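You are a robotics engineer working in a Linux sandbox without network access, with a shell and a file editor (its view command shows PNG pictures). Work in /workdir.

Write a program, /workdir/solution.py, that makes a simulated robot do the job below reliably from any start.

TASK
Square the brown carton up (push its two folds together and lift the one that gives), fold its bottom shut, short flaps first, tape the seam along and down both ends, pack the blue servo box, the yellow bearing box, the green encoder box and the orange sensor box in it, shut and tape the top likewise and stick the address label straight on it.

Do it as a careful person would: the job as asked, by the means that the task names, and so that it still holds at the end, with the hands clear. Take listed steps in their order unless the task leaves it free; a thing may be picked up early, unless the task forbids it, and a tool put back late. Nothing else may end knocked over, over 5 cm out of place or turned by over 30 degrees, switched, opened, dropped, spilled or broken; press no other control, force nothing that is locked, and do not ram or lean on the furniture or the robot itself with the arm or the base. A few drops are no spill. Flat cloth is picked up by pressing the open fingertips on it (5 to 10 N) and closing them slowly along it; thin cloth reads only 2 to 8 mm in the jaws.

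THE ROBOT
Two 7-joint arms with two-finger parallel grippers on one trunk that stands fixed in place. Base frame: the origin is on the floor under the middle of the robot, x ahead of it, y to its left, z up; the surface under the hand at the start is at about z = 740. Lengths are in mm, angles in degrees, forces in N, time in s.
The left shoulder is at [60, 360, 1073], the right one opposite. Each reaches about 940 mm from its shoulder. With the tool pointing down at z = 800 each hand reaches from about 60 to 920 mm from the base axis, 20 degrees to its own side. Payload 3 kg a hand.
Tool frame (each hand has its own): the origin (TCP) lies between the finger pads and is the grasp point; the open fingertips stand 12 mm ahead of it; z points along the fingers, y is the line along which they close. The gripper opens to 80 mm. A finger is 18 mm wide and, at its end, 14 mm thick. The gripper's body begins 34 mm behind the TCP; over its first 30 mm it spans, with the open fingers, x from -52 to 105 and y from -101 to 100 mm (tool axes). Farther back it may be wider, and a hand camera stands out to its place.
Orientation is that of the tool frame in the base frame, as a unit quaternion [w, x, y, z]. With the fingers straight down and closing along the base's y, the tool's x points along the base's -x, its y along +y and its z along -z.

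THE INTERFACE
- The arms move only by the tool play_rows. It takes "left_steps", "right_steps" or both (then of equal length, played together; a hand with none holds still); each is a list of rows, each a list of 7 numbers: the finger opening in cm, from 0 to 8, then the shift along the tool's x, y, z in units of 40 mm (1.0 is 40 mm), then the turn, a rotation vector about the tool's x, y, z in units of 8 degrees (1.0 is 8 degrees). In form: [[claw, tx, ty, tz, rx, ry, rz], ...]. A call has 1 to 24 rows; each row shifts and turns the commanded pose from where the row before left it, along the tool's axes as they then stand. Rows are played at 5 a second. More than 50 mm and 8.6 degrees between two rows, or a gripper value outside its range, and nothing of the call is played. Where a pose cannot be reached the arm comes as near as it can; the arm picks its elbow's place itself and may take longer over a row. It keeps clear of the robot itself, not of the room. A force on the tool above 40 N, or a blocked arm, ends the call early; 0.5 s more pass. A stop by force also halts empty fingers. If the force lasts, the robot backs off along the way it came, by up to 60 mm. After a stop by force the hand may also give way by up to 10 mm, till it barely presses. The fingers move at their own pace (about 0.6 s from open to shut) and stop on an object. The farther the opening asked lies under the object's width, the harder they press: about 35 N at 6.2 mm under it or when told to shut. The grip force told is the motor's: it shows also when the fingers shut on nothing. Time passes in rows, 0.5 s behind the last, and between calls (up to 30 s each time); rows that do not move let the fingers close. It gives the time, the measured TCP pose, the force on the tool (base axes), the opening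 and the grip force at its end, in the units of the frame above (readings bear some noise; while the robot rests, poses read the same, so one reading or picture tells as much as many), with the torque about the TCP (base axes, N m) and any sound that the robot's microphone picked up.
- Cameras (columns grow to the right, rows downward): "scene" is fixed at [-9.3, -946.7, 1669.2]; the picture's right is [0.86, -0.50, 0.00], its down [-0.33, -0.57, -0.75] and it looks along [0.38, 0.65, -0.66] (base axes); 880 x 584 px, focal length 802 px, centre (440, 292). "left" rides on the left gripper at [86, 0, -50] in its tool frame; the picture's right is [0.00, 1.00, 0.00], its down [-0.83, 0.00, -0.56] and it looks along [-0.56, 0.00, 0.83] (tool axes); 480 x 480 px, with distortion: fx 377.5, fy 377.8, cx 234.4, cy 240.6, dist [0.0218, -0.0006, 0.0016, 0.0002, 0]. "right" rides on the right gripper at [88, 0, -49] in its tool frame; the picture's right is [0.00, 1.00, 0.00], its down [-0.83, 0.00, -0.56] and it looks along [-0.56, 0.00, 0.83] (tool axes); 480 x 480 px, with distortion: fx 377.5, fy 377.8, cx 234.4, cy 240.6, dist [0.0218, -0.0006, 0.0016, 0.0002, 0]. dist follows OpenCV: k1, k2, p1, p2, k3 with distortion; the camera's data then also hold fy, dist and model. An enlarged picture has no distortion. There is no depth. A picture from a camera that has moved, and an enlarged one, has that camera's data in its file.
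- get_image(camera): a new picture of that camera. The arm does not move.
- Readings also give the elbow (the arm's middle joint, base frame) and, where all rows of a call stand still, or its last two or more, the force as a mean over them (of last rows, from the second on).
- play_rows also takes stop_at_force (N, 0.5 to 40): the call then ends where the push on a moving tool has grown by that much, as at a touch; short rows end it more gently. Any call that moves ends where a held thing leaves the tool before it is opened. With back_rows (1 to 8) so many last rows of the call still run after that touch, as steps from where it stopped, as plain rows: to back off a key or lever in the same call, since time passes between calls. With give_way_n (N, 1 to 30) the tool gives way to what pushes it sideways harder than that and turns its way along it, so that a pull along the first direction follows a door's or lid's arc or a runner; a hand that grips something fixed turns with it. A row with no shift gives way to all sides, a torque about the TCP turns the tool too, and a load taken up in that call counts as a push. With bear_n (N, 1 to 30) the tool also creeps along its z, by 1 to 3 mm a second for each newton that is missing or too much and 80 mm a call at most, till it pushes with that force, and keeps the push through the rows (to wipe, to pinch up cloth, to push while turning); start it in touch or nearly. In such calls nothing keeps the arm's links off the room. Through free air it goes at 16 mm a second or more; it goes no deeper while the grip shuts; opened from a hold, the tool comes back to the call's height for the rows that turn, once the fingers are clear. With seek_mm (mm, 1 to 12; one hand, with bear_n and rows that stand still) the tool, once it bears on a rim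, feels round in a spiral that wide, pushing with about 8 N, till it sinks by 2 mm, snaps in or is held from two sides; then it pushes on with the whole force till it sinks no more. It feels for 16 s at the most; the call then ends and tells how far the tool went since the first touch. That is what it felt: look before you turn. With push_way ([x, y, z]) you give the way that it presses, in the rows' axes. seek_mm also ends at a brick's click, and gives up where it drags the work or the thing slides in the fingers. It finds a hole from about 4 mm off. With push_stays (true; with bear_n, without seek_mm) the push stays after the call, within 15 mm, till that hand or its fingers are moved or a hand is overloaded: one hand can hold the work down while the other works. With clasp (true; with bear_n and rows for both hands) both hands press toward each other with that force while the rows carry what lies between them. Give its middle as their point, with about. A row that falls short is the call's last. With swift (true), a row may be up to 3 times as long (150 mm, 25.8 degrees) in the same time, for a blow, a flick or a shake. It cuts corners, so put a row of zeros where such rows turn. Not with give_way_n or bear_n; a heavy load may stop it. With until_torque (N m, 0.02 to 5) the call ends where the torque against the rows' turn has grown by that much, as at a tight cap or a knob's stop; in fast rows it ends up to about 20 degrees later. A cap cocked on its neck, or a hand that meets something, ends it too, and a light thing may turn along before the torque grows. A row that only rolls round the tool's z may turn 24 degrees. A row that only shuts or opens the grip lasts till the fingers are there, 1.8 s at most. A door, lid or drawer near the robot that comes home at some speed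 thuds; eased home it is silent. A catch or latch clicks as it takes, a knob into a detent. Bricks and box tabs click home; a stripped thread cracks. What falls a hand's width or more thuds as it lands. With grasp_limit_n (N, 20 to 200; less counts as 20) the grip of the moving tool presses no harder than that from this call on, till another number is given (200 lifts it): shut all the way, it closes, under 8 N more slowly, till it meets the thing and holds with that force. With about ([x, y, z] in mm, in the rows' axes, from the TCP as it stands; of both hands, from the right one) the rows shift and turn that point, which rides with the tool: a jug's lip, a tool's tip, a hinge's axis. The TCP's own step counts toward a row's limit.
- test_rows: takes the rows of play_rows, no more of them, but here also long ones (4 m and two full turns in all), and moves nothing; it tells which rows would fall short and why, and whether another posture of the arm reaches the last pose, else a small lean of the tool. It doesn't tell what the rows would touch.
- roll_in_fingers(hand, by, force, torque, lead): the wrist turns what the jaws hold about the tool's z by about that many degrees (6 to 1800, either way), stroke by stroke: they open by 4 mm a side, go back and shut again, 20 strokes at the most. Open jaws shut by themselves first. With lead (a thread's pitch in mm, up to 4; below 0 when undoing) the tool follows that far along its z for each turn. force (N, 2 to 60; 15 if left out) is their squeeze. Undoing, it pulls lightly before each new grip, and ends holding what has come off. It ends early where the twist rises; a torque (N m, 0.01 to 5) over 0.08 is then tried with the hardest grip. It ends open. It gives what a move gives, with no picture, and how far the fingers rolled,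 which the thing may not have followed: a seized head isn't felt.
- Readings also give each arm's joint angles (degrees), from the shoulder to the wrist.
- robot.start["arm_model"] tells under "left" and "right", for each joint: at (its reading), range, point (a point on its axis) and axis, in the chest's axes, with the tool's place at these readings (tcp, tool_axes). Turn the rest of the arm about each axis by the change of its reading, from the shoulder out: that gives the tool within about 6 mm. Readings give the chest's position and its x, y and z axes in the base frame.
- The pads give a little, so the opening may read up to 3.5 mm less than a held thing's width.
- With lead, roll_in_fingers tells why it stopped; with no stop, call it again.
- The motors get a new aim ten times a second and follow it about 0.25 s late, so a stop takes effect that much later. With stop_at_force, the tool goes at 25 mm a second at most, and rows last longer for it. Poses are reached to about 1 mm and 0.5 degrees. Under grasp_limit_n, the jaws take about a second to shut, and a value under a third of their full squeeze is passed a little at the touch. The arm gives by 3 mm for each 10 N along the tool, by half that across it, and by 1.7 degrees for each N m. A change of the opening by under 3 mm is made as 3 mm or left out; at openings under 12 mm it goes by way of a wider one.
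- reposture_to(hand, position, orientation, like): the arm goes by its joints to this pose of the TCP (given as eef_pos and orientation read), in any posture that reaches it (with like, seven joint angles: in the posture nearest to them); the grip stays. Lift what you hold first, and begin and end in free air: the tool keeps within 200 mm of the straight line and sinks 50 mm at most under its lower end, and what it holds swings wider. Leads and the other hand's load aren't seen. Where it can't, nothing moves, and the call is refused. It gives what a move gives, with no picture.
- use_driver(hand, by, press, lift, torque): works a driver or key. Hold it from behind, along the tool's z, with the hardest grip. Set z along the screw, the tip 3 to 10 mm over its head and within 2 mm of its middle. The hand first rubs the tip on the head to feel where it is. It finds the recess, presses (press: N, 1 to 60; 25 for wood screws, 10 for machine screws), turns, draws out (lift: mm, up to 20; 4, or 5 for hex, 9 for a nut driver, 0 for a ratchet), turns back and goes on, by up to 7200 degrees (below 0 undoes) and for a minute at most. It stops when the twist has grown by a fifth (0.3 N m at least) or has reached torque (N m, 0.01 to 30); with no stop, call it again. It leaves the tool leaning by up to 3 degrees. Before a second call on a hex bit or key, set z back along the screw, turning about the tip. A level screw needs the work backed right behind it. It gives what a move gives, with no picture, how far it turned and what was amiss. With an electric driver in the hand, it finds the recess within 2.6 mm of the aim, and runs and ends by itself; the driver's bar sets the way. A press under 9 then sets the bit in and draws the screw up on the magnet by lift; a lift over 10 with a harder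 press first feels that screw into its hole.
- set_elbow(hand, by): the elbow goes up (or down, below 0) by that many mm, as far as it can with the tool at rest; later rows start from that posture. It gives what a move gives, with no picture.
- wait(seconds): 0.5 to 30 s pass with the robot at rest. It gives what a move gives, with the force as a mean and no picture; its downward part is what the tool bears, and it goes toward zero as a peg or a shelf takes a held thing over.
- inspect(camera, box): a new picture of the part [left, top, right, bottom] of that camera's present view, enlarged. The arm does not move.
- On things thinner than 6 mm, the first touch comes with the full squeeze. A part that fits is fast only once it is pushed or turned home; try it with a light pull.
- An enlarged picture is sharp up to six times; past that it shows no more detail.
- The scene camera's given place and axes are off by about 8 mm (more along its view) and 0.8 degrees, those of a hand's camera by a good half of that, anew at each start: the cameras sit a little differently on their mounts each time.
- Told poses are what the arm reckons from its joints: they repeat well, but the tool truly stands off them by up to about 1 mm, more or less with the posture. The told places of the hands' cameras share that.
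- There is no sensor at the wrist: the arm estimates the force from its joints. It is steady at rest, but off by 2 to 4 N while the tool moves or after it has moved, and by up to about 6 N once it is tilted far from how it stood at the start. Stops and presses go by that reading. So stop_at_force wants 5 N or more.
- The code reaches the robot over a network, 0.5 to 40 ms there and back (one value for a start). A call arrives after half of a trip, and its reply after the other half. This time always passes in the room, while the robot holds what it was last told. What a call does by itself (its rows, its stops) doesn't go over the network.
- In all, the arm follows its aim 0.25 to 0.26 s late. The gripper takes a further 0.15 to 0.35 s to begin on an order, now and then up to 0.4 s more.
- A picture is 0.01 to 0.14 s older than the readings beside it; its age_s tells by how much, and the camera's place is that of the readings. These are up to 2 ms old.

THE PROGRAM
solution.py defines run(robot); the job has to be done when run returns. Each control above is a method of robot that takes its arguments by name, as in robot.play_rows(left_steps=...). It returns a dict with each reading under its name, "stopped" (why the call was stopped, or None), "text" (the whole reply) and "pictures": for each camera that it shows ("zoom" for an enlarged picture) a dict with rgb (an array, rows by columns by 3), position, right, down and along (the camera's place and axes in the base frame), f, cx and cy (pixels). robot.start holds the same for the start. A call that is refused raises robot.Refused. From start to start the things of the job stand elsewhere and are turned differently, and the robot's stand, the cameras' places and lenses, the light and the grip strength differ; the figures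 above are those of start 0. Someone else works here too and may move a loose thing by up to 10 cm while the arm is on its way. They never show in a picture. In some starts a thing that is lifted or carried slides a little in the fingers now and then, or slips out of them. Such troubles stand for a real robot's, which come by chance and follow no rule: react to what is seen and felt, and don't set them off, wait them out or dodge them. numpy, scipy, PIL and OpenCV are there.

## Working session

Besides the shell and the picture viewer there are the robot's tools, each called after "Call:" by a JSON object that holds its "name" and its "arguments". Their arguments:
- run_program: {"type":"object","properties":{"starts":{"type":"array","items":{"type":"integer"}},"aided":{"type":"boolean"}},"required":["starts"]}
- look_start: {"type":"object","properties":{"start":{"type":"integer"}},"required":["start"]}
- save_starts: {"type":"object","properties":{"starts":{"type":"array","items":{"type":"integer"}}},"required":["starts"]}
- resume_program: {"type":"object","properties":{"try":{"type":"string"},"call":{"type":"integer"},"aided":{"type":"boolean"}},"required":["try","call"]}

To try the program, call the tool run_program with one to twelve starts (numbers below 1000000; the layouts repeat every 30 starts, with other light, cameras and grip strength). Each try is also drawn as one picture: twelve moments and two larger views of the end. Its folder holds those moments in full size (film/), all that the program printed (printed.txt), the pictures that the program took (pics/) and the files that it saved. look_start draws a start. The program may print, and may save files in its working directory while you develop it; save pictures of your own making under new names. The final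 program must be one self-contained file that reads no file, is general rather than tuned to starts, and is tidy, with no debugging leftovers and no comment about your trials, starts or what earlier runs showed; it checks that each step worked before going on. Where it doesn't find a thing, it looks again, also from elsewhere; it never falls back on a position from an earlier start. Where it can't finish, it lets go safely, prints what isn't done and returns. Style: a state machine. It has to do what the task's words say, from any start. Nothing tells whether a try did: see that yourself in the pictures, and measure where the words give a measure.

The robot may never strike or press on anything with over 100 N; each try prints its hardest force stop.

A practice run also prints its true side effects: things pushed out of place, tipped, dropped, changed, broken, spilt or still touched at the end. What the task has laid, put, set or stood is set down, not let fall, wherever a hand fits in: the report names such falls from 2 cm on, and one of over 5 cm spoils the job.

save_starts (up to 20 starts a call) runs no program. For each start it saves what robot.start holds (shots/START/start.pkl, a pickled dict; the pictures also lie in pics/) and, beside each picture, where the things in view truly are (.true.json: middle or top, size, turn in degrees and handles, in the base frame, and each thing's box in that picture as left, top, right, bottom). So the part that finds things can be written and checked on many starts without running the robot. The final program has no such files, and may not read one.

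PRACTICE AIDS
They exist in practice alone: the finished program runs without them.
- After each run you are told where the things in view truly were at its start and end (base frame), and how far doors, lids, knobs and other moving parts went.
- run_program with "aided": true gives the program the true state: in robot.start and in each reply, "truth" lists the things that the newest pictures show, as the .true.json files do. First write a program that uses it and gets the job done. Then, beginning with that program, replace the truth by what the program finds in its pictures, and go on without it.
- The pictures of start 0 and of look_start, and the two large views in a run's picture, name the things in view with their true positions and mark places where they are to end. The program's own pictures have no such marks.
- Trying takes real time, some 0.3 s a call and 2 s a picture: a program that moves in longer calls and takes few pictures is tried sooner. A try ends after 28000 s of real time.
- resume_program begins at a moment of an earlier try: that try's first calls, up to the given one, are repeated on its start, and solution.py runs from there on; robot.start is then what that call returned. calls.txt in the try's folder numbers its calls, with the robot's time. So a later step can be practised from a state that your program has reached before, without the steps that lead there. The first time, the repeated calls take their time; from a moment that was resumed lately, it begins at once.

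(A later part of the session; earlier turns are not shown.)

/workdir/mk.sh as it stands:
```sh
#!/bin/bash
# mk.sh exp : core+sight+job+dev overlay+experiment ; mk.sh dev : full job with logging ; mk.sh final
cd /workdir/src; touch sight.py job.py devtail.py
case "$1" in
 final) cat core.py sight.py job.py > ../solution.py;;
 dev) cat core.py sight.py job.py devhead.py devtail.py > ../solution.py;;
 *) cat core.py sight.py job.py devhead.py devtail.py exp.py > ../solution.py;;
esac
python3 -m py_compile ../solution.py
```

View /workdir/m.png

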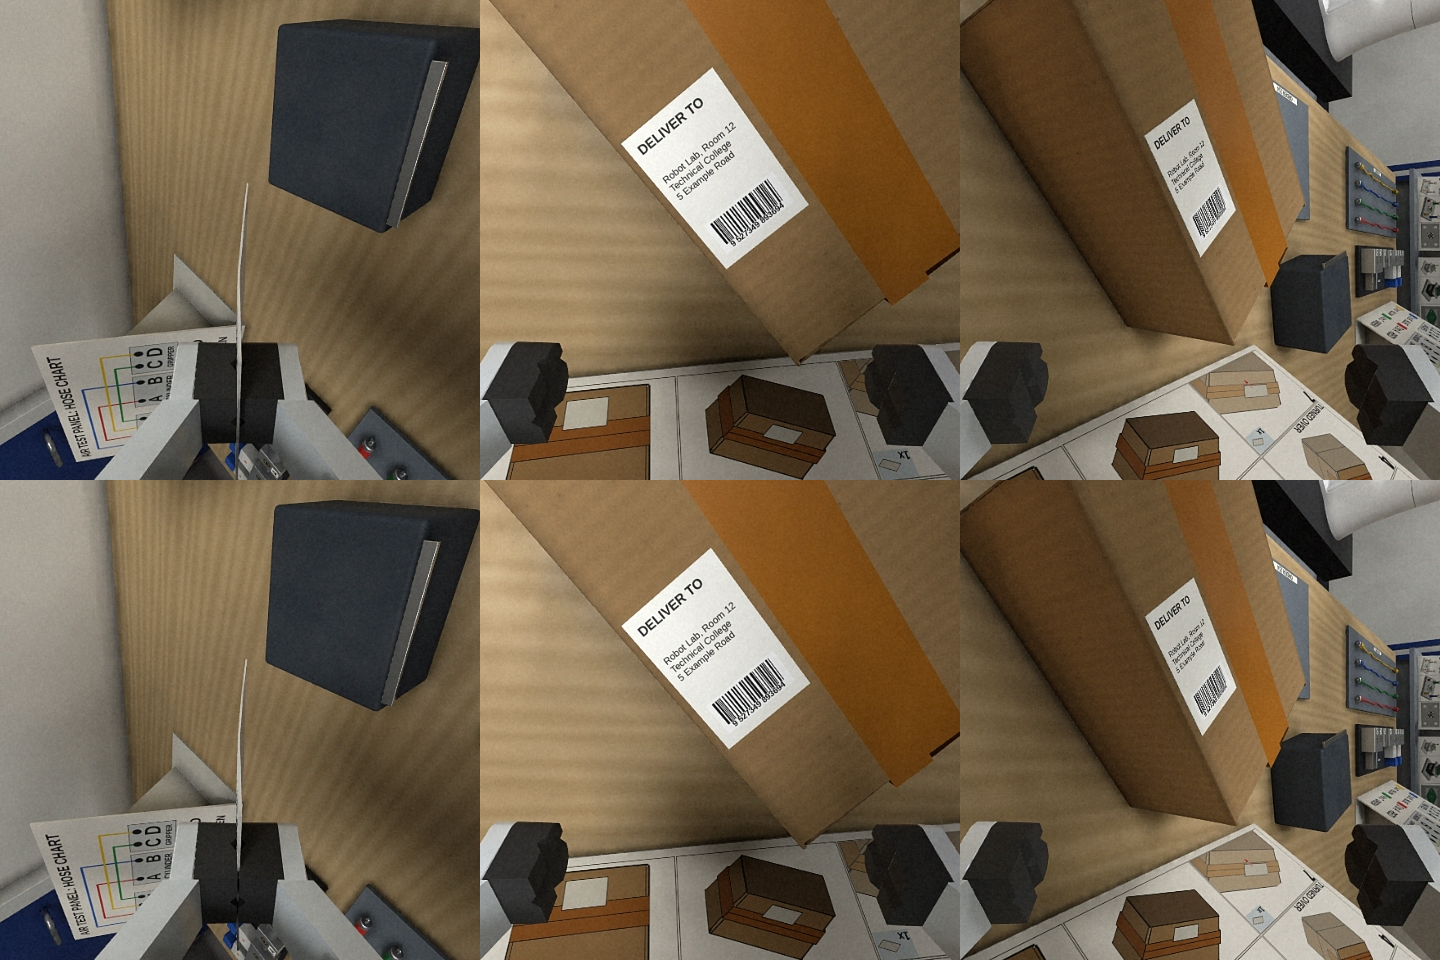

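```bash
cd /workdir && python3 dryrun.py take_label 2>&1 | tail -18; ./mk.sh final && cp solution.py old/final_095.py && for f in core sight job; do cp src/$f.py old/${f}_095.py; done; wc solution.py
```

```text
== check_label t=856
== take_label t=869
  see_label:1420 Sl [ 400.  560. 1120.] q [-30, -29, 0, 140, 0, 69, -30] 
  aim_camera:826 Sr [ 582.   26. 1046.] q [23, 23, 7, 92, 24, 73, 18] 
  aim_camera:827 r [ 582.   26. 1046.] q [23, 23, 7, 92, 24, 73, 18] 
  aim_camera:826 Sr [ 538.   94. 1024.] q [40, 22, 2, 96, 6, 63, 39] 
  aim_camera:827 r [ 538.   94. 1024.] q [40, 22, 2, 96, 6, 63, 39] 
  take_label:1443 r [509. 110. 850.] q [45, 32, 6, 114, -93, 37, 40] 
  take_label:1444 r [539. 110. 824.] q [43, 37, 5, 108, -95, 36, 40] board=-10 feed=9
  take_label:1445 r [524. 110. 833.] q [44, 35, 6, 111, -95, 37, 41] board=-9 feed=11
  take_label:1448 r [494. 110. 919.] q [43, 22, 10, 118, -85, 39, 32] board=-1
  take_label:1449 r [ 494.  110. 1000.] q [41, 14, 12, 120, -75, 40, 20] 
== stick_label t=890
== check_label t=932
The carton is packed, taped and labelled.
== recover t=941
== withdraw t=947
t=949
 1488  9388 74930 solution.py
```

Call:
{"name": "run_program", "arguments": {"starts": [144,145,146,147,148,149,150,151,152,153,154,155]}}

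```text
start 144: the program ran to its end; ended at 950 s after 457 calls; force stops 7, the hardest at 47 N; side effects: none; picture: runs/095_start144/film.png
truly, at the start (base frame, mm): blue servo box middle [416.0, 183.0, 769.0], turned -80.0 degrees; brown carton inside top [406.0, -133.0, 823.0], turned -100.0 degrees; yellow bearing box middle [432.0, 89.0, 763.0], turned -80.0 degrees; green encoder box middle [331.0, 169.0, 766.0], turned -80.0 degrees; orange sensor box middle [347.0, 75.0, 767.0], turned -80.0 degrees; address label middle [561.0, 134.0, 815.0], turned -101.0 degrees; brown carton front top flap middle [540.0, -156.0, 742.0], turned to 0.0 degrees (shut 90.0, open 0.0); brown carton left top flap middle [541.0, -125.0, 748.0], turned to 0.0 degrees (shut 90.0, open 0.0); brown carton back top flap middle [514.0, -313.0, 751.0], turned to 0.0 degrees (shut 90.0, open 0.0); carton leaflet middle [794.0, -182.0, 873.0], turned -88.0 degrees; brown carton right top flap middle [505.0, -342.0, 745.0], turned to -0.0 degrees (shut 90.0, open 0.0); brown carton left wall middle [455.0, -111.0, 748.0], turned to 2.0 degrees (shut 90.0, open 0.0); brown carton back wall middle [424.0, -298.0, 751.0], turned to 178.0 degrees (shut 90.0, open 0.0); brown carton right wall middle [419.0, -328.0, 745.0], turned to 2.0 degrees (shut 90.0, open 0.0); label feeder middle [605.0, 125.0, 777.0], turned -101.0 degrees; brown carton left bottom flap middle [369.0, -96.0, 748.0], turned to 0.0 degrees (shut 90.0, open 0.0)
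truly, at the end (base frame, mm): brown carton middle [462.0, -300.0, 871.0], turned 40.0 degrees; blue servo box middle [416.0, 183.0, 769.0], turned -80.0 degrees; brown carton inside top [410.0, -237.0, 916.0], turned 40.0 degrees; yellow bearing box middle [432.0, 89.0, 763.0], turned -80.0 degrees; green encoder box middle [331.0, 169.0, 766.0], turned -80.0 degrees; orange sensor box middle [347.0, 75.0, 767.0], turned -80.0 degrees; address label middle [561.0, 134.0, 815.0], turned -101.0 degrees; brown carton front bottom flap middle [444.0, -278.0, 951.0], turned to 44.1 degrees (shut 90.0, open 0.0); brown carton left bottom flap middle [358.0, -282.0, 919.0], turned to 88.7 degrees (shut 90.0, open 0.0); brown carton left wall middle [326.0, -306.0, 871.0], turned to 87.6 degrees (shut 90.0, open 0.0); red tape gun middle [489.0, -568.0, 769.0], turned 6.0 degrees; green hose plug middle [406.0, 492.0, 756.0], turned 0.0 degrees; blue hose plug middle [365.0, 492.0, 756.0], turned 0.0 degrees; red hose plug middle [447.0, 492.0, 756.0], turned 0.0 degrees; brown carton right bottom flap middle [466.0, -188.0, 917.0], turned to 91.3 degrees (shut 90.0, open 0.0); brown carton front top flap middle [461.0, -300.0, 780.0], turned to 1.0 degrees (shut 90.0, open 0.0)
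truly, parts that move: brown carton front top flap turns from 90 (shut) to 0 (open) degrees: 0 at the start, -0.3 to 1.9 on the way, 1 at the end; brown carton left top flap turns from 90 (shut) to 0 (open) degrees: 0 at the start, -0.1 to 0 on the way, -0.1 at the end; brown carton back top flap turns from 90 (shut) to 0 (open) degrees: 0 at the start, -10.9 to 1.3 on the way, -6.5 at the end; brown carton right top flap turns from 90 (shut) to 0 (open) degrees: -0 at the start, -0 to 1.4 on the way, 1.3 at the end; brown carton left wall turns from 90 (shut) to 0 (open) degrees: 2 at the start, 2 to 135 on the way, 87.6 at the end; brown carton back wall turns from 90 (shut) to 0 (open) degrees: 178 at the start, 45 to 178 on the way, 92.4 at the end; brown carton right wall turns from 90 (shut) to 0 (open) degrees: 2 at the start, 2 to 135 on the way, 87.6 at the end; brown carton left bottom flap turns from 90 (shut) to 0 (open) degrees: 0 at the start, 0 to 150.2 on the way, 88.7 at the end
take_gun: stopped in row 5 (right hand): the held thing left the tool; the commanded pose is now the measured one
return_gun: stopped in row 14 (right hand): the force on the tool passed its limit at 40 N (the readings are from after the stop); the commanded pose is now the measured one
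return_gun: stopped in row 13 (right hand): the force on the tool passed its limit at 40 N (the readings are from after the stop); the commanded pose is now the measured one
return_gun: stopped in row 14 (right hand): the force on the tool passed its limit at 40 N (the readings are from after the stop); the commanded pose is now the measured one
return_gun: stopped in row 14 (right hand): the force on the tool passed its limit at 40 N (the readings are from after the stop); the commanded pose is now the measured one
return_gun: stopped in row 14 (right hand): the force on the tool passed its limit at 40 N (the readings are from after the stop); the commanded pose is now the measured one
return_gun: stopped in row 14 (right hand): the force on the tool passed its limit at 47 N (the readings are from after the stop); the commanded pose is now the measured one
return_gun: stopped in row 14 (right hand): the force on the tool passed its limit at 40 N (the readings are from after the stop); the commanded pose is now the measured one
return_gun: stopped in row 2 (right hand): the held thing left the tool; the commanded pose is now the measured one
check_tape: the tape falls short
check_tape: the tape falls short
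check_tape: the tape falls short
check_tape: the tape falls short
check_tape: the tape falls short
check_tape: the tape falls short
check_tape: the tape falls short
check_tape: the tape falls short
check_tape: the tape falls short
check_tape: the tape falls short
check_tape: the tape falls short
check_tape: the tape falls short
Gave up at 'check_tape'. Not done: shutting and taping the bottom, packing the green box, packing the blue box, packing the orange box, packing the yellow box, shutting and taping the top, the label.

start 145: the program ran to its end; ended at 1278 s after 599 calls; force stops 0; side effects: none; picture: runs/095_start145/film.png
truly, at the start (base frame, mm): blue servo box middle [454.0, 164.0, 769.0], turned -104.0 degrees; brown carton inside top [376.0, -114.0, 823.0], turned -106.0 degrees; yellow bearing box middle [432.0, 71.0, 763.0], turned -104.0 degrees; green encoder box middle [370.0, 184.0, 766.0], turned -104.0 degrees; orange sensor box middle [348.0, 92.0, 767.0], turned -104.0 degrees; address label middle [575.0, 108.0, 815.0], turned -85.0 degrees; label feeder middle [620.0, 112.0, 777.0], turned -85.0 degrees; carton leaflet middle [788.0, -193.0, 873.0], turned -96.0 degrees; brown carton left top flap middle [512.0, -120.0, 748.0], turned to 0.0 degrees (shut 90.0, open 0.0); brown carton front top flap middle [507.0, -150.0, 742.0], turned to 0.0 degrees (shut 90.0, open 0.0); brown carton back top flap middle [464.0, -304.0, 751.0], turned to 0.0 degrees (shut 90.0, open 0.0); picking board middle [397.0, 131.0, 744.0], turned -104.0 degrees; brown carton left wall middle [427.0, -97.0, 748.0], turned to 2.0 degrees (shut 90.0, open 0.0); brown carton right top flap middle [453.0, -332.0, 745.0], turned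 to -0.0 degrees (shut 90.0, open 0.0); brown carton back wall middle [376.0, -280.0, 751.0], turned to 178.0 degrees (shut 90.0, open 0.0); brown carton right wall middle [368.0, -309.0, 745.0], turned to 2.0 degrees (shut 90.0, open 0.0)
truly, at the end (base frame, mm): brown carton middle [391.0, -129.0, 792.0], turned 40.0 degrees; address label middle [483.0, -231.0, 845.0], turned 130.0 degrees; red tape gun middle [445.0, -554.0, 769.0], turned -18.0 degrees; green hose plug middle [406.0, 492.0, 756.0], turned 0.0 degrees; blue hose plug middle [365.0, 492.0, 756.0], turned 0.0 degrees; red hose plug middle [447.0, 492.0, 756.0], turned 0.0 degrees; yellow hose plug middle [324.0, 492.0, 756.0], turned 0.0 degrees; brown carton left top flap middle [390.0, -237.0, 837.0], turned to 93.1 degrees (shut 90.0, open 0.0); hose board middle [380.0, 720.0, 744.0], turned -90.0 degrees; brown carton back top flap middle [472.0, -222.0, 843.0], turned to 90.2 degrees (shut 90.0, open 0.0); brown carton left wall middle [360.0, -263.0, 792.0], turned to 89.5 degrees (shut 90.0, open 0.0); brown carton back wall middle [498.0, -253.0, 792.0], turned to 90.5 degrees (shut 90.0, open 0.0); air test panel middle [563.0, 720.0, 761.0], turned -90.0 degrees
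truly, parts that move: brown carton left top flap turns from 90 (shut) to 0 (open) degrees: 0 at the start, 0 to 156.7 on the way, 93.1 at the end; brown carton front top flap turns from 90 (shut) to 0 (open) degrees: 0 at the start, -93.8 to 90.4 on the way, 90.3 at the end; brown carton back top flap turns from 90 (shut) to 0 (open) degrees: 0 at the start, -94.1 to 90.4 on the way, 90.2 at the end; brown carton left wall turns from 90 (shut) to 0 (open) degrees: 2 at the start, 2 to 135 on the way, 89.5 at the end; brown carton right top flap turns from 90 (shut) to 0 (open) degrees: -0 at the start, -0.3 to 151.2 on the way, 90.8 at the end; brown carton back wall turns from 90 (shut) to 0 (open) degrees: 178 at the start, 45 to 178 on the way, 90.5 at the end; brown carton right wall turns from 90 (shut) to 0 (open) degrees: 2 at the start, 2 to 135 on the way, 89.5 at the end; brown carton left bottom flap turns from 90 (shut) to 0 (open) degrees: 0 at the start, 0 to 151.1 on the way, 89.7 at the end
pick_box: stopped in row 5 (right hand): the held thing left the tool; the commanded pose is now the measured one
The carton is packed, taped and labelled.

start 146: the program ran to its end; ended at 1234 s after 559 calls; force stops 0; side effects: none; picture: runs/095_start146/film.png
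truly, at the start (base frame, mm): brown carton middle [438.0, -147.0, 742.0], turned -77.0 degrees; blue servo box middle [426.0, 167.0, 769.0], turned -77.0 degrees; brown carton inside top [394.0, -157.0, 823.0], turned -77.0 degrees; yellow bearing box middle [447.0, 74.0, 763.0], turned -77.0 degrees; green encoder box middle [342.0, 148.0, 766.0], turned -77.0 degrees; orange sensor box middle [363.0, 55.0, 767.0], turned -77.0 degrees; address label middle [583.0, 122.0, 815.0], turned -76.0 degrees; carton leaflet middle [735.0, -181.0, 873.0], turned -80.0 degrees; brown carton back top flap middle [562.0, -283.0, 751.0], turned to 0.0 degrees (shut 90.0, open 0.0); brown carton right top flap middle [565.0, -313.0, 745.0], turned to -0.0 degrees (shut 90.0, open 0.0); label feeder middle [627.0, 133.0, 777.0], turned -76.0 degrees; brown carton back wall middle [473.0, -303.0, 751.0], turned to 178.0 degrees (shut 90.0, open 0.0); brown carton right wall middle [480.0, -333.0, 745.0], turned to 2.0 degrees (shut 90.0, open 0.0); picking board middle [389.0, 112.0, 744.0], turned -77.0 degrees; brown carton front top flap middle [527.0, -127.0, 742.0], turned to 0.0 degrees (shut 90.0, open 0.0); brown carton left top flap middle [516.0, -99.0, 748.0], turned to 0.0 degrees (shut 90.0, open 0.0)
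truly, at the end (base frame, mm): brown carton middle [389.0, -132.0, 792.0], turned 40.0 degrees; address label middle [476.0, -235.0, 845.0], turned 131.0 degrees; red tape gun middle [464.0, -547.0, 769.0], turned -15.0 degrees; blue hose plug middle [365.0, 492.0, 756.0], turned 0.0 degrees; yellow hose plug middle [324.0, 492.0, 756.0], turned 0.0 degrees; brown carton left top flap middle [387.0, -240.0, 838.0], turned to 92.2 degrees (shut 90.0, open 0.0); brown carton back top flap middle [469.0, -225.0, 843.0], turned to 90.2 degrees (shut 90.0, open 0.0); hose board middle [380.0, 720.0, 744.0], turned -90.0 degrees; brown carton left wall middle [356.0, -266.0, 792.0], turned to 89.5 degrees (shut 90.0, open 0.0); brown carton back wall middle [495.0, -257.0, 792.0], turned to 90.5 degrees (shut 90.0, open 0.0)
truly, parts that move: brown carton back top flap turns from 90 (shut) to 0 (open) degrees: 0 at the start, -94.5 to 90.4 on the way, 90.2 at the end; brown carton right top flap turns from 90 (shut) to 0 (open) degrees: -0 at the start, -0.1 to 149.2 on the way, 91.1 at the end; brown carton back wall turns from 90 (shut) to 0 (open) degrees: 178 at the start, 45 to 178 on the way, 90.5 at the end; brown carton right wall turns from 90 (shut) to 0 (open) degrees: 2 at the start, 2 to 135 on the way, 89.5 at the end; brown carton front top flap turns from 90 (shut) to 0 (open) degrees: 0 at the start, -93.6 to 90.4 on the way, 90.4 at the end; brown carton left top flap turns from 90 (shut) to 0 (open) degrees: 0 at the start, 0 to 155.1 on the way, 92.2 at the end; brown carton right bottom flap turns from 90 (shut) to 0 (open) degrees: -0 at the start, -0 to 152.8 on the way, 89.7 at the end; brown carton back bottom flap turns from 90 (shut) to 0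 (open) degrees: 0 at the start, -0.2 to 90.4 on the way, 90 at the end
The carton is packed, taped and labelled.

start 147: the program ran to its end; ended at 1228 s after 559 calls; force stops 0; side effects: none; picture: runs/095_start147/film.png
truly, at the start (base frame, mm): blue servo box middle [443.0, 192.0, 769.0], turned -101.0 degrees; brown carton inside top [399.0, -107.0, 823.0], turned -77.0 degrees; yellow bearing box middle [425.0, 99.0, 763.0], turned -101.0 degrees; green encoder box middle [359.0, 209.0, 766.0], turned -101.0 degrees; orange sensor box middle [341.0, 116.0, 767.0], turned -101.0 degrees; address label middle [543.0, 125.0, 815.0], turned -87.0 degrees; carton leaflet middle [720.0, -190.0, 873.0], turned -85.0 degrees; label feeder middle [588.0, 127.0, 777.0], turned -87.0 degrees; brown carton front top flap middle [532.0, -77.0, 742.0], turned to 0.0 degrees (shut 90.0, open 0.0); brown carton left top flap middle [521.0, -49.0, 748.0], turned to 0.0 degrees (shut 90.0, open 0.0); brown carton back top flap middle [567.0, -233.0, 751.0], turned to 0.0 degrees (shut 90.0, open 0.0); brown carton back wall middle [478.0, -253.0, 751.0], turned to 178.0 degrees (shut 90.0, open 0.0); brown carton left wall middle [436.0, -68.0, 748.0], turned to 2.0 degrees (shut 90.0, open 0.0); brown carton right top flap middle [570.0, -263.0, 745.0], turned to -0.0 degrees (shut 90.0, open 0.0); brown carton right wall middle [484.0, -283.0, 745.0], turned to 2.0 degrees (shut 90.0, open 0.0); brown carton left bottom flap middle [351.0, -87.0, 748.0], turned to 0.0 degrees (shut 90.0, open 0.0)
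truly, at the end (base frame, mm): brown carton middle [386.0, -132.0, 792.0], turned 40.0 degrees; address label middle [479.0, -235.0, 845.0], turned 131.0 degrees; red tape gun middle [430.0, -562.0, 769.0], turned -1.0 degrees; green hose plug middle [406.0, 492.0, 756.0], turned 0.0 degrees; blue hose plug middle [365.0, 492.0, 756.0], turned 0.0 degrees; red hose plug middle [447.0, 492.0, 756.0], turned 0.0 degrees; yellow hose plug middle [324.0, 492.0, 756.0], turned 0.0 degrees; brown carton left top flap middle [385.0, -239.0, 839.0], turned to 90.0 degrees (shut 90.0, open 0.0); brown carton back top flap middle [468.0, -224.0, 843.0], turned to 90.2 degrees (shut 90.0, open 0.0); hose board middle [380.0, 720.0, 744.0], turned -90.0 degrees; brown carton left wall middle [354.0, -266.0, 792.0], turned to 88.8 degrees (shut 90.0, open 0.0); brown carton back wall middle [494.0, -256.0, 792.0], turned to 91.2 degrees (shut 90.0, open 0.0); air test panel middle [563.0, 720.0, 761.0], turned -90.0 degrees
truly, parts that move: brown carton front top flap turns from 90 (shut) to 0 (open) degrees: 0 at the start, -93.9 to 90.3 on the way, 90.3 at the end; brown carton left top flap turns from 90 (shut) to 0 (open) degrees: 0 at the start, 0 to 150.2 on the way, 90 at the end; brown carton back top flap turns from 90 (shut) to 0 (open) degrees: 0 at the start, -94 to 90.3 on the way, 90.2 at the end; brown carton back wall turns from 90 (shut) to 0 (open) degrees: 178 at the start, 45 to 178 on the way, 91.2 at the end; brown carton left wall turns from 90 (shut) to 0 (open) degrees: 2 at the start, 2 to 135 on the way, 88.8 at the end; brown carton right top flap turns from 90 (shut) to 0 (open) degrees: -0 at the start, -0.3 to 150.7 on the way, 90 at the end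; brown carton right wall turns from 90 (shut) to 0 (open) degrees: 2 at the start, 2 to 135 on the way, 88.8 at the end; brown carton left bottom flap turns from 90 (shut) to 0 (open) degrees: 0 at the start, 0 to 149.8 on the way, 89.7 at the end
The carton is packed, taped and labelled.

start 148: the program ran to its end; ended at 1200 s after 559 calls; force stops 0; side effects: none; picture: runs/095_start148/film.png
truly, at the start (base frame, mm): blue servo box middle [435.0, 170.0, 769.0], turned -94.0 degrees; brown carton inside top [370.0, -119.0, 823.0], turned -82.0 degrees; yellow bearing box middle [428.0, 75.0, 763.0], turned -94.0 degrees; green encoder box middle [349.0, 176.0, 766.0], turned -94.0 degrees; orange sensor box middle [342.0, 81.0, 767.0], turned -94.0 degrees; address label middle [532.0, 117.0, 815.0], turned -100.0 degrees; label feeder middle [577.0, 109.0, 777.0], turned -100.0 degrees; brown carton back top flap middle [526.0, -260.0, 751.0], turned to 0.0 degrees (shut 90.0, open 0.0); brown carton right top flap middle [526.0, -290.0, 745.0], turned to -0.0 degrees (shut 90.0, open 0.0); brown carton back wall middle [435.0, -272.0, 751.0], turned to 178.0 degrees (shut 90.0, open 0.0); brown carton right wall middle [439.0, -302.0, 745.0], turned to 2.0 degrees (shut 90.0, open 0.0); carton leaflet middle [763.0, -232.0, 873.0], turned -83.0 degrees; picking board middle [384.0, 128.0, 744.0], turned -94.0 degrees; brown carton back bottom flap middle [344.0, -284.0, 751.0], turned to 0.0 degrees (shut 90.0, open 0.0); brown carton right bottom flap middle [352.0, -313.0, 745.0], turned to -0.0 degrees (shut 90.0, open 0.0); brown carton front top flap middle [504.0, -101.0, 742.0], turned to 0.0 degrees (shut 90.0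, open 0.0)
truly, at the end (base frame, mm): brown carton middle [388.0, -135.0, 792.0], turned 39.0 degrees; address label middle [474.0, -238.0, 845.0], turned 130.0 degrees; red tape gun middle [447.0, -561.0, 769.0], turned 20.0 degrees; green hose plug middle [406.0, 492.0, 756.0], turned 0.0 degrees; blue hose plug middle [365.0, 492.0, 756.0], turned 0.0 degrees; red hose plug middle [447.0, 492.0, 756.0], turned 0.0 degrees; yellow hose plug middle [324.0, 492.0, 756.0], turned 0.0 degrees; brown carton left top flap middle [385.0, -243.0, 838.0], turned to 92.3 degrees (shut 90.0, open 0.0); brown carton back top flap middle [467.0, -230.0, 843.0], turned to 90.3 degrees (shut 90.0, open 0.0); hose board middle [380.0, 720.0, 744.0], turned -90.0 degrees; brown carton left wall middle [354.0, -269.0, 792.0], turned to 89.6 degrees (shut 90.0, open 0.0); brown carton back wall middle [492.0, -261.0, 792.0], turned to 90.4 degrees (shut 90.0, open 0.0); brown carton front top flap middle [414.0, -167.0, 843.0], turned to 90.4 degrees (shut 90.0, open 0.0)
truly, parts that move: brown carton back top flap turns from 90 (shut) to 0 (open) degrees: 0 at the start, -94.4 to 90.4 on the way, 90.3 at the end; brown carton right top flap turns from 90 (shut) to 0 (open) degrees: -0 at the start, -0.1 to 152.8 on the way, 91.5 at the end; brown carton back wall turns from 90 (shut) to 0 (open) degrees: 178 at the start, 45 to 178 on the way, 90.4 at the end; brown carton right wall turns from 90 (shut) to 0 (open) degrees: 2 at the start, 2 to 135 on the way, 89.6 at the end; brown carton back bottom flap turns from 90 (shut) to 0 (open) degrees: 0 at the start, 0 to 90.3 on the way, 90 at the end; brown carton right bottom flap turns from 90 (shut) to 0 (open) degrees: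 -0 at the start, -0 to 152.2 on the way, 89.7 at the end; brown carton front top flap turns from 90 (shut) to 0 (open) degrees: 0 at the start, -93.8 to 90.4 on the way, 90.4 at the end; brown carton left top flap turns from 90 (shut) to 0 (open) degrees: 0 at the start, 0 to 155.3 on the way, 92.3 at the end
The carton is packed, taped and labelled.

start 149: the program ran to its end; ended at 1220 s after 559 calls; force stops 0; side effects: none; picture: runs/095_start149/film.png
truly, at the start (base frame, mm): blue servo box middle [439.0, 174.0, 769.0], turned -98.0 degrees; brown carton inside top [366.0, -135.0, 823.0], turned -89.0 degrees; yellow bearing box middle [425.0, 80.0, 763.0], turned -98.0 degrees; green encoder box middle [353.0, 186.0, 766.0], turned -98.0 degrees; orange sensor box middle [340.0, 92.0, 767.0], turned -98.0 degrees; address label middle [549.0, 90.0, 815.0], turned -77.0 degrees; carton leaflet middle [756.0, -238.0, 873.0], turned -101.0 degrees; label feeder middle [593.0, 100.0, 777.0], turned -77.0 degrees; brown carton back top flap middle [504.0, -294.0, 751.0], turned to 0.0 degrees (shut 90.0, open 0.0); brown carton right top flap middle [500.0, -324.0, 745.0], turned to -0.0 degrees (shut 90.0, open 0.0); picking board middle [385.0, 136.0, 744.0], turned -98.0 degrees; brown carton back wall middle [412.0, -295.0, 751.0], turned to 178.0 degrees (shut 90.0, open 0.0); brown carton right wall middle [413.0, -325.0, 745.0], turned to 2.0 degrees (shut 90.0, open 0.0); brown carton front top flap middle [502.0, -134.0, 742.0], turned to 0.0 degrees (shut 90.0, open 0.0); brown carton left top flap middle [498.0, -104.0, 748.0], turned to 0.0 degrees (shut 90.0, open 0.0); red tape gun middle [437.0, -549.0, 769.0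], turned -3.0 degrees
truly, at the end (base frame, mm): brown carton middle [389.0, -133.0, 792.0], turned 40.0 degrees; address label middle [476.0, -237.0, 845.0], turned 131.0 degrees; red tape gun middle [437.0, -548.0, 769.0], turned -3.0 degrees; green hose plug middle [406.0, 492.0, 756.0], turned 0.0 degrees; blue hose plug middle [365.0, 492.0, 756.0], turned 0.0 degrees; red hose plug middle [447.0, 492.0, 756.0], turned 0.0 degrees; yellow hose plug middle [324.0, 492.0, 756.0], turned 0.0 degrees; brown carton left top flap middle [387.0, -241.0, 838.0], turned to 91.9 degrees (shut 90.0, open 0.0); brown carton back top flap middle [468.0, -227.0, 843.0], turned to 90.2 degrees (shut 90.0, open 0.0); hose board middle [380.0, 720.0, 744.0], turned -90.0 degrees; brown carton left wall middle [355.0, -267.0, 792.0], turned to 89.6 degrees (shut 90.0, open 0.0); brown carton back wall middle [494.0, -259.0, 792.0], turned to 90.4 degrees (shut 90.0, open 0.0); air test panel middle [563.0, 720.0, 761.0], turned -90.0 degrees
truly, parts that move: brown carton back top flap turns from 90 (shut) to 0 (open) degrees: 0 at the start, -93.4 to 90.3 on the way, 90.2 at the end; brown carton right top flap turns from 90 (shut) to 0 (open) degrees: -0 at the start, -0 to 149.4 on the way, 90.8 at the end; brown carton back wall turns from 90 (shut) to 0 (open) degrees: 178 at the start, 45 to 178 on the way, 90.4 at the end; brown carton right wall turns from 90 (shut) to 0 (open) degrees: 2 at the start, 2 to 135 on the way, 89.6 at the end; brown carton front top flap turns from 90 (shut) to 0 (open) degrees: 0 at the start, -93.5 to 90.4 on the way, 90.3 at the end; brown carton left top flap turns from 90 (shut) to 0 (open) degrees: 0 at the start, 0 to 154.6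 on the way, 91.9 at the end; brown carton left wall turns from 90 (shut) to 0 (open) degrees: 2 at the start, 2 to 135 on the way, 89.6 at the end; brown carton left bottom flap turns from 90 (shut) to 0 (open) degrees: 0 at the start, 0 to 151 on the way, 89.7 at the end
The carton is packed, taped and labelled.

start 150: the program ran to its end; ended at 1290 s after 594 calls; force stops 0; side effects: none; picture: runs/095_start150/film.png
truly, at the start (base frame, mm): blue servo box middle [450.0, 172.0, 769.0], turned -107.0 degrees; brown carton inside top [359.0, -162.0, 823.0], turned -86.0 degrees; yellow bearing box middle [423.0, 82.0, 763.0], turned -107.0 degrees; green encoder box middle [368.0, 197.0, 766.0], turned -107.0 degrees; orange sensor box middle [341.0, 107.0, 767.0], turned -107.0 degrees; address label middle [556.0, 138.0, 815.0], turned -76.0 degrees; label feeder middle [600.0, 149.0, 777.0], turned -76.0 degrees; brown carton back top flap middle [506.0, -311.0, 751.0], turned to 0.0 degrees (shut 90.0, open 0.0); brown carton right top flap middle [505.0, -342.0, 745.0], turned to -0.0 degrees (shut 90.0, open 0.0); brown carton back wall middle [415.0, -318.0, 751.0], turned to 178.0 degrees (shut 90.0, open 0.0); brown carton front top flap middle [494.0, -152.0, 742.0], turned to 0.0 degrees (shut 90.0, open 0.0); brown carton right wall middle [417.0, -349.0, 745.0], turned to 2.0 degrees (shut 90.0, open 0.0); brown carton left top flap middle [488.0, -122.0, 748.0], turned to 0.0 degrees (shut 90.0, open 0.0); carton leaflet middle [782.0, -168.0, 873.0], turned -86.0 degrees; picking board middle [391.0, 143.0, 744.0], turned -107.0 degrees; brown carton left wall middle [401.0, -129.0, 748.0], turned to 2.0 degrees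 (shut 90.0, open 0.0)
truly, at the end (base frame, mm): brown carton middle [390.0, -132.0, 792.0], turned 39.0 degrees; address label middle [480.0, -234.0, 845.0], turned 130.0 degrees; red tape gun middle [436.0, -515.0, 769.0], turned -2.0 degrees; green hose plug middle [406.0, 492.0, 756.0], turned 0.0 degrees; blue hose plug middle [365.0, 492.0, 756.0], turned 0.0 degrees; red hose plug middle [447.0, 492.0, 756.0], turned 0.0 degrees; yellow hose plug middle [324.0, 492.0, 756.0], turned 0.0 degrees; brown carton left top flap middle [387.0, -239.0, 838.0], turned to 92.1 degrees (shut 90.0, open 0.0); brown carton back top flap middle [470.0, -226.0, 843.0], turned to 90.2 degrees (shut 90.0, open 0.0); hose board middle [380.0, 720.0, 744.0], turned -90.0 degrees; brown carton left wall middle [356.0, -265.0, 792.0], turned to 89.2 degrees (shut 90.0, open 0.0); brown carton back wall middle [495.0, -258.0, 792.0], turned to 90.8 degrees (shut 90.0, open 0.0); air test panel middle [563.0, 720.0, 761.0], turned -90.0 degrees
truly, parts that move: brown carton back top flap turns from 90 (shut) to 0 (open) degrees: 0 at the start, -94.3 to 90.4 on the way, 90.2 at the end; brown carton right top flap turns from 90 (shut) to 0 (open) degrees: -0 at the start, -0.3 to 151.2 on the way, 91 at the end; brown carton back wall turns from 90 (shut) to 0 (open) degrees: 178 at the start, 45 to 178 on the way, 90.8 at the end; brown carton front top flap turns from 90 (shut) to 0 (open) degrees: 0 at the start, -94.2 to 90.4 on the way, 90.4 at the end; brown carton right wall turns from 90 (shut) to 0 (open) degrees: 2 at the start, 2 to 135 on the way, 89.2 at the end; brown carton left top flap turns from 90 (shut) to 0 (open) degrees: 0 at the start, 0 to 155 on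 the way, 92.1 at the end; brown carton left wall turns from 90 (shut) to 0 (open) degrees: 2 at the start, 2 to 135 on the way, 89.2 at the end; brown carton back bottom flap turns from 90 (shut) to 0 (open) degrees: 0 at the start, -0.2 to 90.4 on the way, 90 at the end
pick_box: it is no longer where it was seen
The carton is packed, taped and labelled.

start 151: the program ran to its end; ended at 1486 s after 702 calls; force stops 0; side effects: none; picture: runs/095_start151/film.png
truly, at the start (base frame, mm): blue servo box middle [455.0, 186.0, 769.0], turned -109.0 degrees; brown carton inside top [394.0, -100.0, 823.0], turned -112.0 degrees; yellow bearing box middle [424.0, 96.0, 763.0], turned -109.0 degrees; green encoder box middle [374.0, 214.0, 766.0], turned -109.0 degrees; orange sensor box middle [343.0, 124.0, 767.0], turned -109.0 degrees; address label middle [578.0, 95.0, 815.0], turned -78.0 degrees; carton leaflet middle [759.0, -204.0, 873.0], turned -88.0 degrees; label feeder middle [623.0, 104.0, 777.0], turned -78.0 degrees; brown carton back top flap middle [461.0, -299.0, 751.0], turned to 0.0 degrees (shut 90.0, open 0.0); picking board middle [395.0, 159.0, 744.0], turned -109.0 degrees; brown carton front top flap middle [520.0, -151.0, 742.0], turned to 0.0 degrees (shut 90.0, open 0.0); brown carton right top flap middle [447.0, -326.0, 745.0], turned to -0.0 degrees (shut 90.0, open 0.0); brown carton left top flap middle [528.0, -121.0, 748.0], turned to 0.0 degrees (shut 90.0, open 0.0); brown carton back wall middle [377.0, -265.0, 751.0], turned to 178.0 degrees (shut 90.0, open 0.0); red hose plug middle [447.0, 492.0, 756.0], turned 0.0 degrees; brown carton right wall middle [365.0, -294.0, 745.0], turned to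 2.0 degrees (shut 90.0, open 0.0)
truly, at the end (base frame, mm): brown carton middle [396.0, -130.0, 792.0], turned 42.0 degrees; address label middle [491.0, -227.0, 845.0], turned 134.0 degrees; red tape gun middle [425.0, -512.0, 769.0], turned 3.0 degrees; green hose plug middle [406.0, 492.0, 756.0], turned 0.0 degrees; blue hose plug middle [365.0, 492.0, 756.0], turned 0.0 degrees; red hose plug middle [447.0, 492.0, 756.0], turned 0.0 degrees; yellow hose plug middle [324.0, 492.0, 756.0], turned 0.0 degrees; brown carton left top flap middle [399.0, -238.0, 839.0], turned to 90.6 degrees (shut 90.0, open 0.0); hose board middle [380.0, 720.0, 744.0], turned -90.0 degrees; brown carton back top flap middle [480.0, -220.0, 843.0], turned to 90.1 degrees (shut 90.0, open 0.0); brown carton left wall middle [369.0, -265.0, 792.0], turned to 89.5 degrees (shut 90.0, open 0.0); air test panel middle [563.0, 720.0, 761.0], turned -90.0 degrees; brown carton back wall middle [507.0, -250.0, 792.0], turned to 90.5 degrees (shut 90.0, open 0.0)
truly, parts that move: brown carton back top flap turns from 90 (shut) to 0 (open) degrees: 0 at the start, -94 to 90.3 on the way, 90.1 at the end; brown carton front top flap turns from 90 (shut) to 0 (open) degrees: 0 at the start, -93.8 to 90.4 on the way, 90.3 at the end; brown carton right top flap turns from 90 (shut) to 0 (open) degrees: -0 at the start, -0.3 to 151.2 on the way, 90.2 at the end; brown carton left top flap turns from 90 (shut) to 0 (open) degrees: 0 at the start, 0 to 152.7 on the way, 90.6 at the end; brown carton back wall turns from 90 (shut) to 0 (open) degrees: 178 at the start, 45 to 178 on the way, 90.5 at the end; brown carton right wall turns from 90 (shut) to 0 (open) degrees: 2 at the start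, 2 to 135 on the way, 89.5 at the end; brown carton left wall turns from 90 (shut) to 0 (open) degrees: 2 at the start, 2 to 135 on the way, 89.5 at the end; brown carton left bottom flap turns from 90 (shut) to 0 (open) degrees: 0 at the start, 0 to 148.9 on the way, 89.7 at the end
return_gun: stopped in row 10 (right hand): the held thing left the tool; the commanded pose is now the measured one
pick_box: it is no longer where it was seen
rise: right hand out of reach, approached as far as the arm can: row 11 (row 11: the arm is stretched; short by 8.0 mm and 0.0 degrees)
rise: right hand out of reach, approached as far as the arm can: row 3 (row 3: the arm is stretched; short by 13.0 mm and 0.0 degrees)
check_tape: the tape falls short
The carton is packed, taped and labelled.

start 152: the program ran to its end; ended at 1659 s after 762 calls; force stops 0; side effects: none; picture: runs/095_start152/film.png
truly, at the start (base frame, mm): blue servo box middle [434.0, 182.0, 769.0], turned -94.0 degrees; brown carton inside top [379.0, -100.0, 823.0], turned -102.0 degrees; yellow bearing box middle [427.0, 88.0, 763.0], turned -94.0 degrees; green encoder box middle [348.0, 189.0, 766.0], turned -94.0 degrees; orange sensor box middle [341.0, 94.0, 767.0], turned -94.0 degrees; address label middle [558.0, 108.0, 815.0], turned -100.0 degrees; brown carton back top flap middle [480.0, -284.0, 751.0], turned to 0.0 degrees (shut 90.0, open 0.0); brown carton back wall middle [390.0, -265.0, 751.0], turned to 178.0 degrees (shut 90.0, open 0.0); picking board middle [383.0, 141.0, 744.0], turned -94.0 degrees; label feeder middle [603.0, 100.0, 777.0], turned -100.0 degrees; brown carton front top flap middle [512.0, -127.0, 742.0], turned to 0.0 degrees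 (shut 90.0, open 0.0); brown carton left top flap middle [514.0, -97.0, 748.0], turned to 0.0 degrees (shut 90.0, open 0.0); brown carton back bottom flap middle [301.0, -247.0, 751.0], turned to 0.0 degrees (shut 90.0, open 0.0); brown carton left wall middle [428.0, -79.0, 748.0], turned to 2.0 degrees (shut 90.0, open 0.0); carton leaflet middle [753.0, -222.0, 873.0], turned -101.0 degrees; brown carton front bottom flap middle [333.0, -90.0, 742.0], turned to 0.0 degrees (shut 90.0, open 0.0)
truly, at the end (base frame, mm): brown carton middle [384.0, -132.0, 792.0], turned 38.0 degrees; address label middle [475.0, -233.0, 845.0], turned 127.0 degrees; red tape gun middle [435.0, -548.0, 769.0], turned -13.0 degrees; green hose plug middle [406.0, 492.0, 756.0], turned 0.0 degrees; blue hose plug middle [365.0, 492.0, 756.0], turned 0.0 degrees; red hose plug middle [447.0, 492.0, 756.0], turned 0.0 degrees; yellow hose plug middle [324.0, 492.0, 756.0], turned 0.0 degrees; brown carton left top flap middle [379.0, -239.0, 837.0], turned to 93.2 degrees (shut 90.0, open 0.0); brown carton back top flap middle [462.0, -227.0, 843.0], turned to 90.3 degrees (shut 90.0, open 0.0); hose board middle [380.0, 720.0, 744.0], turned -90.0 degrees; brown carton back wall middle [488.0, -259.0, 792.0], turned to 91.3 degrees (shut 90.0, open 0.0); brown carton left wall middle [348.0, -265.0, 792.0], turned to 88.7 degrees (shut 90.0, open 0.0); air test panel middle [563.0, 720.0, 761.0], turned -90.0 degrees
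truly, parts that move: brown carton back top flap turns from 90 (shut) to 0 (open) degrees: 0 at the start, -93.6 to 90.4 on the way, 90.3 at the end; brown carton back wall turns from 90 (shut) to 0 (open) degrees: 178 at the start, 45 to 178 on the way, 91.3 at the end; brown carton front top flap turns from 90 (shut) to 0 (open) degrees: 0 at the start, -94.4 to 90.4 on the way, 90.4 at the end; brown carton left top flap turns from 90 (shut) to 0 (open) degrees: 0 at the start, 0 to 156.6 on the way, 93.2 at the end; brown carton back bottom flap turns from 90 (shut) to 0 (open) degrees: 0 at the start, -0.3 to 90.4 on the way, 90 at the end; brown carton left wall turns from 90 (shut) to 0 (open) degrees: 2 at the start, 2 to 135 on the way, 88.7 at the end; brown carton front bottom flap turns from 90 (shut) to 0 (open) degrees: 0 at the start, 0 to 90.4 on the way, 90 at the end; brown carton left bottom flap turns from 90 (shut) to 0 (open) degrees: 0 at the start, 0 to 152.7 on the way, 89.7 at the end
stow_box: stopped in row 1 (right hand): the held thing left the tool; the commanded pose is now the measured one
pick_box: stopped in row 4 (right hand): the held thing left the tool; the commanded pose is now the measured one
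return_gun: stopped in row 9 (right hand): the held thing left the tool; the commanded pose is now the measured one
The carton is packed, taped and labelled.

start 153: the program ran to its end; ended at 1214 s after 559 calls; force stops 0; side effects: none; picture: runs/095_start153/film.png
truly, at the start (base frame, mm): blue servo box middle [427.0, 158.0, 769.0], turned -92.0 degrees; brown carton inside top [424.0, -148.0, 823.0], turned -76.0 degrees; yellow bearing box middle [423.0, 63.0, 763.0], turned -92.0 degrees; green encoder box middle [341.0, 162.0, 766.0], turned -92.0 degrees; orange sensor box middle [338.0, 67.0, 767.0], turned -92.0 degrees; address label middle [533.0, 117.0, 815.0], turned -97.0 degrees; label feeder middle [578.0, 112.0, 777.0], turned -97.0 degrees; brown carton back wall middle [506.0, -292.0, 751.0], turned to 178.0 degrees (shut 90.0, open 0.0); brown carton left wall middle [460.0, -108.0, 748.0], turned to 2.0 degrees (shut 90.0, open 0.0); brown carton front top flap middle [556.0, -115.0, 742.0], turned to 0.0 degrees (shut 90.0, open 0.0); brown carton left top flap middle [544.0, -87.0, 748.0], turned to 0.0 degrees (shut 90.0, open 0.0); brown carton back top flap middle [594.0, -270.0, 751.0], turned to 0.0 degrees (shut 90.0, open 0.0); brown carton front bottom flap middle [378.0, -160.0, 742.0], turned to 0.0 degrees (shut 90.0, open 0.0); brown carton left bottom flap middle [375.0, -129.0, 748.0], turned to 0.0 degrees (shut 90.0, open 0.0); brown carton back bottom flap middle [417.0, -315.0, 751.0], turned to 0.0 degrees (shut 90.0, open 0.0); brown carton right wall middle [513.0, -322.0, 745.0], turned to 2.0 degrees (shut 90.0, open 0.0)
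truly, at the end (base frame, mm): brown carton middle [392.0, -133.0, 792.0], turned 39.0 degrees; address label middle [481.0, -235.0, 845.0], turned 130.0 degrees; red tape gun middle [454.0, -525.0, 769.0], turned 10.0 degrees; green hose plug middle [406.0, 492.0, 756.0], turned 0.0 degrees; blue hose plug middle [365.0, 492.0, 756.0], turned 0.0 degrees; red hose plug middle [447.0, 492.0, 756.0], turned 0.0 degrees; yellow hose plug middle [324.0, 492.0, 756.0], turned 0.0 degrees; brown carton left top flap middle [388.0, -241.0, 839.0], turned to 90.2 degrees (shut 90.0, open 0.0); brown carton back top flap middle [470.0, -228.0, 843.0], turned to 90.2 degrees (shut 90.0, open 0.0); hose board middle [380.0, 720.0, 744.0], turned -90.0 degrees; brown carton left wall middle [356.0, -266.0, 792.0], turned to 89.0 degrees (shut 90.0, open 0.0); brown carton back wall middle [496.0, -260.0, 792.0], turned to 91.0 degrees (shut 90.0, open 0.0); air test panel middle [563.0, 720.0, 761.0], turned -90.0 degrees
truly, parts that move: brown carton back wall turns from 90 (shut) to 0 (open) degrees: 178 at the start, 45 to 178 on the way, 91 at the end; brown carton left wall turns from 90 (shut) to 0 (open) degrees: 2 at the start, 2 to 135 on the way, 89 at the end; brown carton front top flap turns from 90 (shut) to 0 (open) degrees: 0 at the start, -94.1 to 90.3 on the way, 90.3 at the end; brown carton left top flap turns from 90 (shut) to 0 (open) degrees: 0 at the start, 0 to 151.8 on the way, 90.2 at the end; brown carton back top flap turns from 90 (shut) to 0 (open) degrees: 0 at the start, -94.2 to 90.3 on the way, 90.2 at the end; brown carton front bottom flap turns from 90 (shut) to 0 (open) degrees: 0 at the start, 0 to 90.4 on the way, 90 at the end;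 brown carton left bottom flap turns from 90 (shut) to 0 (open) degrees: 0 at the start, 0 to 153.1 on the way, 89.7 at the end; brown carton back bottom flap turns from 90 (shut) to 0 (open) degrees: 0 at the start, 0 to 90.4 on the way, 90 at the end
The carton is packed, taped and labelled.

start 154: the program ran to its end; ended at 1211 s after 559 calls; force stops 0; side effects: none; picture: runs/095_start154/film.png
truly, at the start (base frame, mm): brown carton middle [402.0, -120.0, 742.0], turned -102.0 degrees; blue servo box middle [421.0, 180.0, 769.0], turned -83.0 degrees; brown carton inside top [358.0, -110.0, 823.0], turned -102.0 degrees; yellow bearing box middle [433.0, 86.0, 763.0], turned -83.0 degrees; green encoder box middle [335.0, 169.0, 766.0], turned -83.0 degrees; orange sensor box middle [348.0, 75.0, 767.0], turned -83.0 degrees; address label middle [549.0, 120.0, 815.0], turned -112.0 degrees; brown carton back top flap middle [458.0, -295.0, 751.0], turned to 0.0 degrees (shut 90.0, open 0.0); brown carton front top flap middle [491.0, -139.0, 742.0], turned to 0.0 degrees (shut 90.0, open 0.0); brown carton left top flap middle [494.0, -109.0, 748.0], turned to 0.0 degrees (shut 90.0, open 0.0); brown carton right top flap middle [448.0, -324.0, 745.0], turned to -0.0 degrees (shut 90.0, open 0.0); brown carton back wall middle [368.0, -276.0, 751.0], turned to 178.0 degrees (shut 90.0, open 0.0); label feeder middle [591.0, 103.0, 777.0], turned -112.0 degrees; brown carton left wall middle [408.0, -90.0, 748.0], turned to 2.0 degrees (shut 90.0, open 0.0); brown carton right wall middle [362.0, -306.0, 745.0], turned to 2.0 degrees (shut 90.0, open 0.0); picking board middle [379.0, 129.0, 744.0], turned -83.0 degrees
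truly, at the end (base frame, mm): brown carton middle [389.0, -135.0, 792.0], turned 39.0 degrees; address label middle [475.0, -235.0, 845.0], turned 129.0 degrees; red tape gun middle [445.0, -550.0, 769.0], turned -5.0 degrees; green hose plug middle [406.0, 492.0, 756.0], turned 0.0 degrees; blue hose plug middle [365.0, 492.0, 756.0], turned 0.0 degrees; red hose plug middle [447.0, 492.0, 756.0], turned 0.0 degrees; yellow hose plug middle [324.0, 492.0, 756.0], turned 0.0 degrees; brown carton left top flap middle [385.0, -242.0, 838.0], turned to 92.0 degrees (shut 90.0, open 0.0); brown carton back top flap middle [468.0, -230.0, 843.0], turned to 90.2 degrees (shut 90.0, open 0.0); hose board middle [380.0, 720.0, 744.0], turned -90.0 degrees; brown carton left wall middle [354.0, -268.0, 792.0], turned to 89.1 degrees (shut 90.0, open 0.0); brown carton back wall middle [493.0, -261.0, 792.0], turned to 90.9 degrees (shut 90.0, open 0.0); air test panel middle [563.0, 720.0, 761.0], turned -90.0 degrees; brown carton front top flap middle [415.0, -167.0, 843.0], turned to 90.3 degrees (shut 90.0, open 0.0)
truly, parts that move: brown carton back top flap turns from 90 (shut) to 0 (open) degrees: 0 at the start, -94.1 to 90.4 on the way, 90.2 at the end; brown carton front top flap turns from 90 (shut) to 0 (open) degrees: 0 at the start, -94.8 to 90.4 on the way, 90.3 at the end; brown carton left top flap turns from 90 (shut) to 0 (open) degrees: 0 at the start, 0 to 154.7 on the way, 92 at the end; brown carton right top flap turns from 90 (shut) to 0 (open) degrees: -0 at the start, -0 to 150.9 on the way, 90.7 at the end; brown carton back wall turns from 90 (shut) to 0 (open) degrees: 178 at the start, 45 to 178 on the way, 90.9 at the end; brown carton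 left wall turns from 90 (shut) to 0 (open) degrees: 2 at the start, 2 to 135 on the way, 89.1 at the end; brown carton right wall turns from 90 (shut) to 0 (open) degrees: 2 at the start, 2 to 135 on the way, 89.1 at the end; brown carton left bottom flap turns from 90 (shut) to 0 (open) degrees: 0 at the start, 0 to 153 on the way, 89.7 at the end
The carton is packed, taped and labelled.

start 155: the program ran to its end; ended at 1270 s after 598 calls; force stops 0; side effects: none; picture: runs/095_start155/film.png
truly, at the start (base frame, mm): brown carton middle [426.0, -121.0, 742.0], turned -73.0 degrees; blue servo box middle [415.0, 184.0, 769.0], turned -88.0 degrees; brown carton inside top [383.0, -134.0, 823.0], turned -73.0 degrees; yellow bearing box middle [417.0, 89.0, 763.0], turned -88.0 degrees; green encoder box middle [329.0, 181.0, 766.0], turned -88.0 degrees; orange sensor box middle [331.0, 86.0, 767.0], turned -88.0 degrees; address label middle [583.0, 156.0, 815.0], turned -111.0 degrees; label feeder middle [626.0, 139.0, 777.0], turned -111.0 degrees; picking board middle [368.0, 137.0, 744.0], turned -88.0 degrees; brown carton back top flap middle [561.0, -246.0, 751.0], turned to -0.0 degrees (shut 90.0, open 0.0); carton leaflet middle [733.0, -203.0, 873.0], turned -94.0 degrees; brown carton front top flap middle [513.0, -94.0, 742.0], turned to 0.0 degrees (shut 90.0, open 0.0); brown carton back wall middle [473.0, -273.0, 751.0], turned to 178.0 degrees (shut 90.0, open 0.0); brown carton left top flap middle [500.0, -66.0, 748.0], turned to 0.0 degrees (shut 90.0, open 0.0); brown carton left wall middle [417.0, -92.0, 748.0], turned to 2.0 degrees (shut 90.0, open 0.0); brown carton right top flap middle [566.0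, -276.0, 745.0], turned to -0.0 degrees (shut 90.0, open 0.0)
truly, at the end (base frame, mm): brown carton middle [384.0, -136.0, 792.0], turned 39.0 degrees; address label middle [455.0, -250.0, 845.0], turned 128.0 degrees; red tape gun middle [462.0, -546.0, 769.0], turned 5.0 degrees; green hose plug middle [406.0, 492.0, 756.0], turned 0.0 degrees; blue hose plug middle [365.0, 492.0, 756.0], turned 0.0 degrees; red hose plug middle [447.0, 492.0, 756.0], turned 0.0 degrees; yellow hose plug middle [324.0, 492.0, 756.0], turned 0.0 degrees; brown carton left top flap middle [381.0, -244.0, 836.0], turned to 94.7 degrees (shut 90.0, open 0.0); brown carton back top flap middle [463.0, -231.0, 843.0], turned to 90.2 degrees (shut 90.0, open 0.0); hose board middle [380.0, 720.0, 744.0], turned -90.0 degrees; brown carton left wall middle [350.0, -270.0, 792.0], turned to 89.4 degrees (shut 90.0, open 0.0); brown carton back wall middle [489.0, -263.0, 792.0], turned to 90.6 degrees (shut 90.0, open 0.0); air test panel middle [563.0, 720.0, 761.0], turned -90.0 degrees; brown carton front top flap middle [410.0, -168.0, 843.0], turned to 90.4 degrees (shut 90.0, open 0.0)
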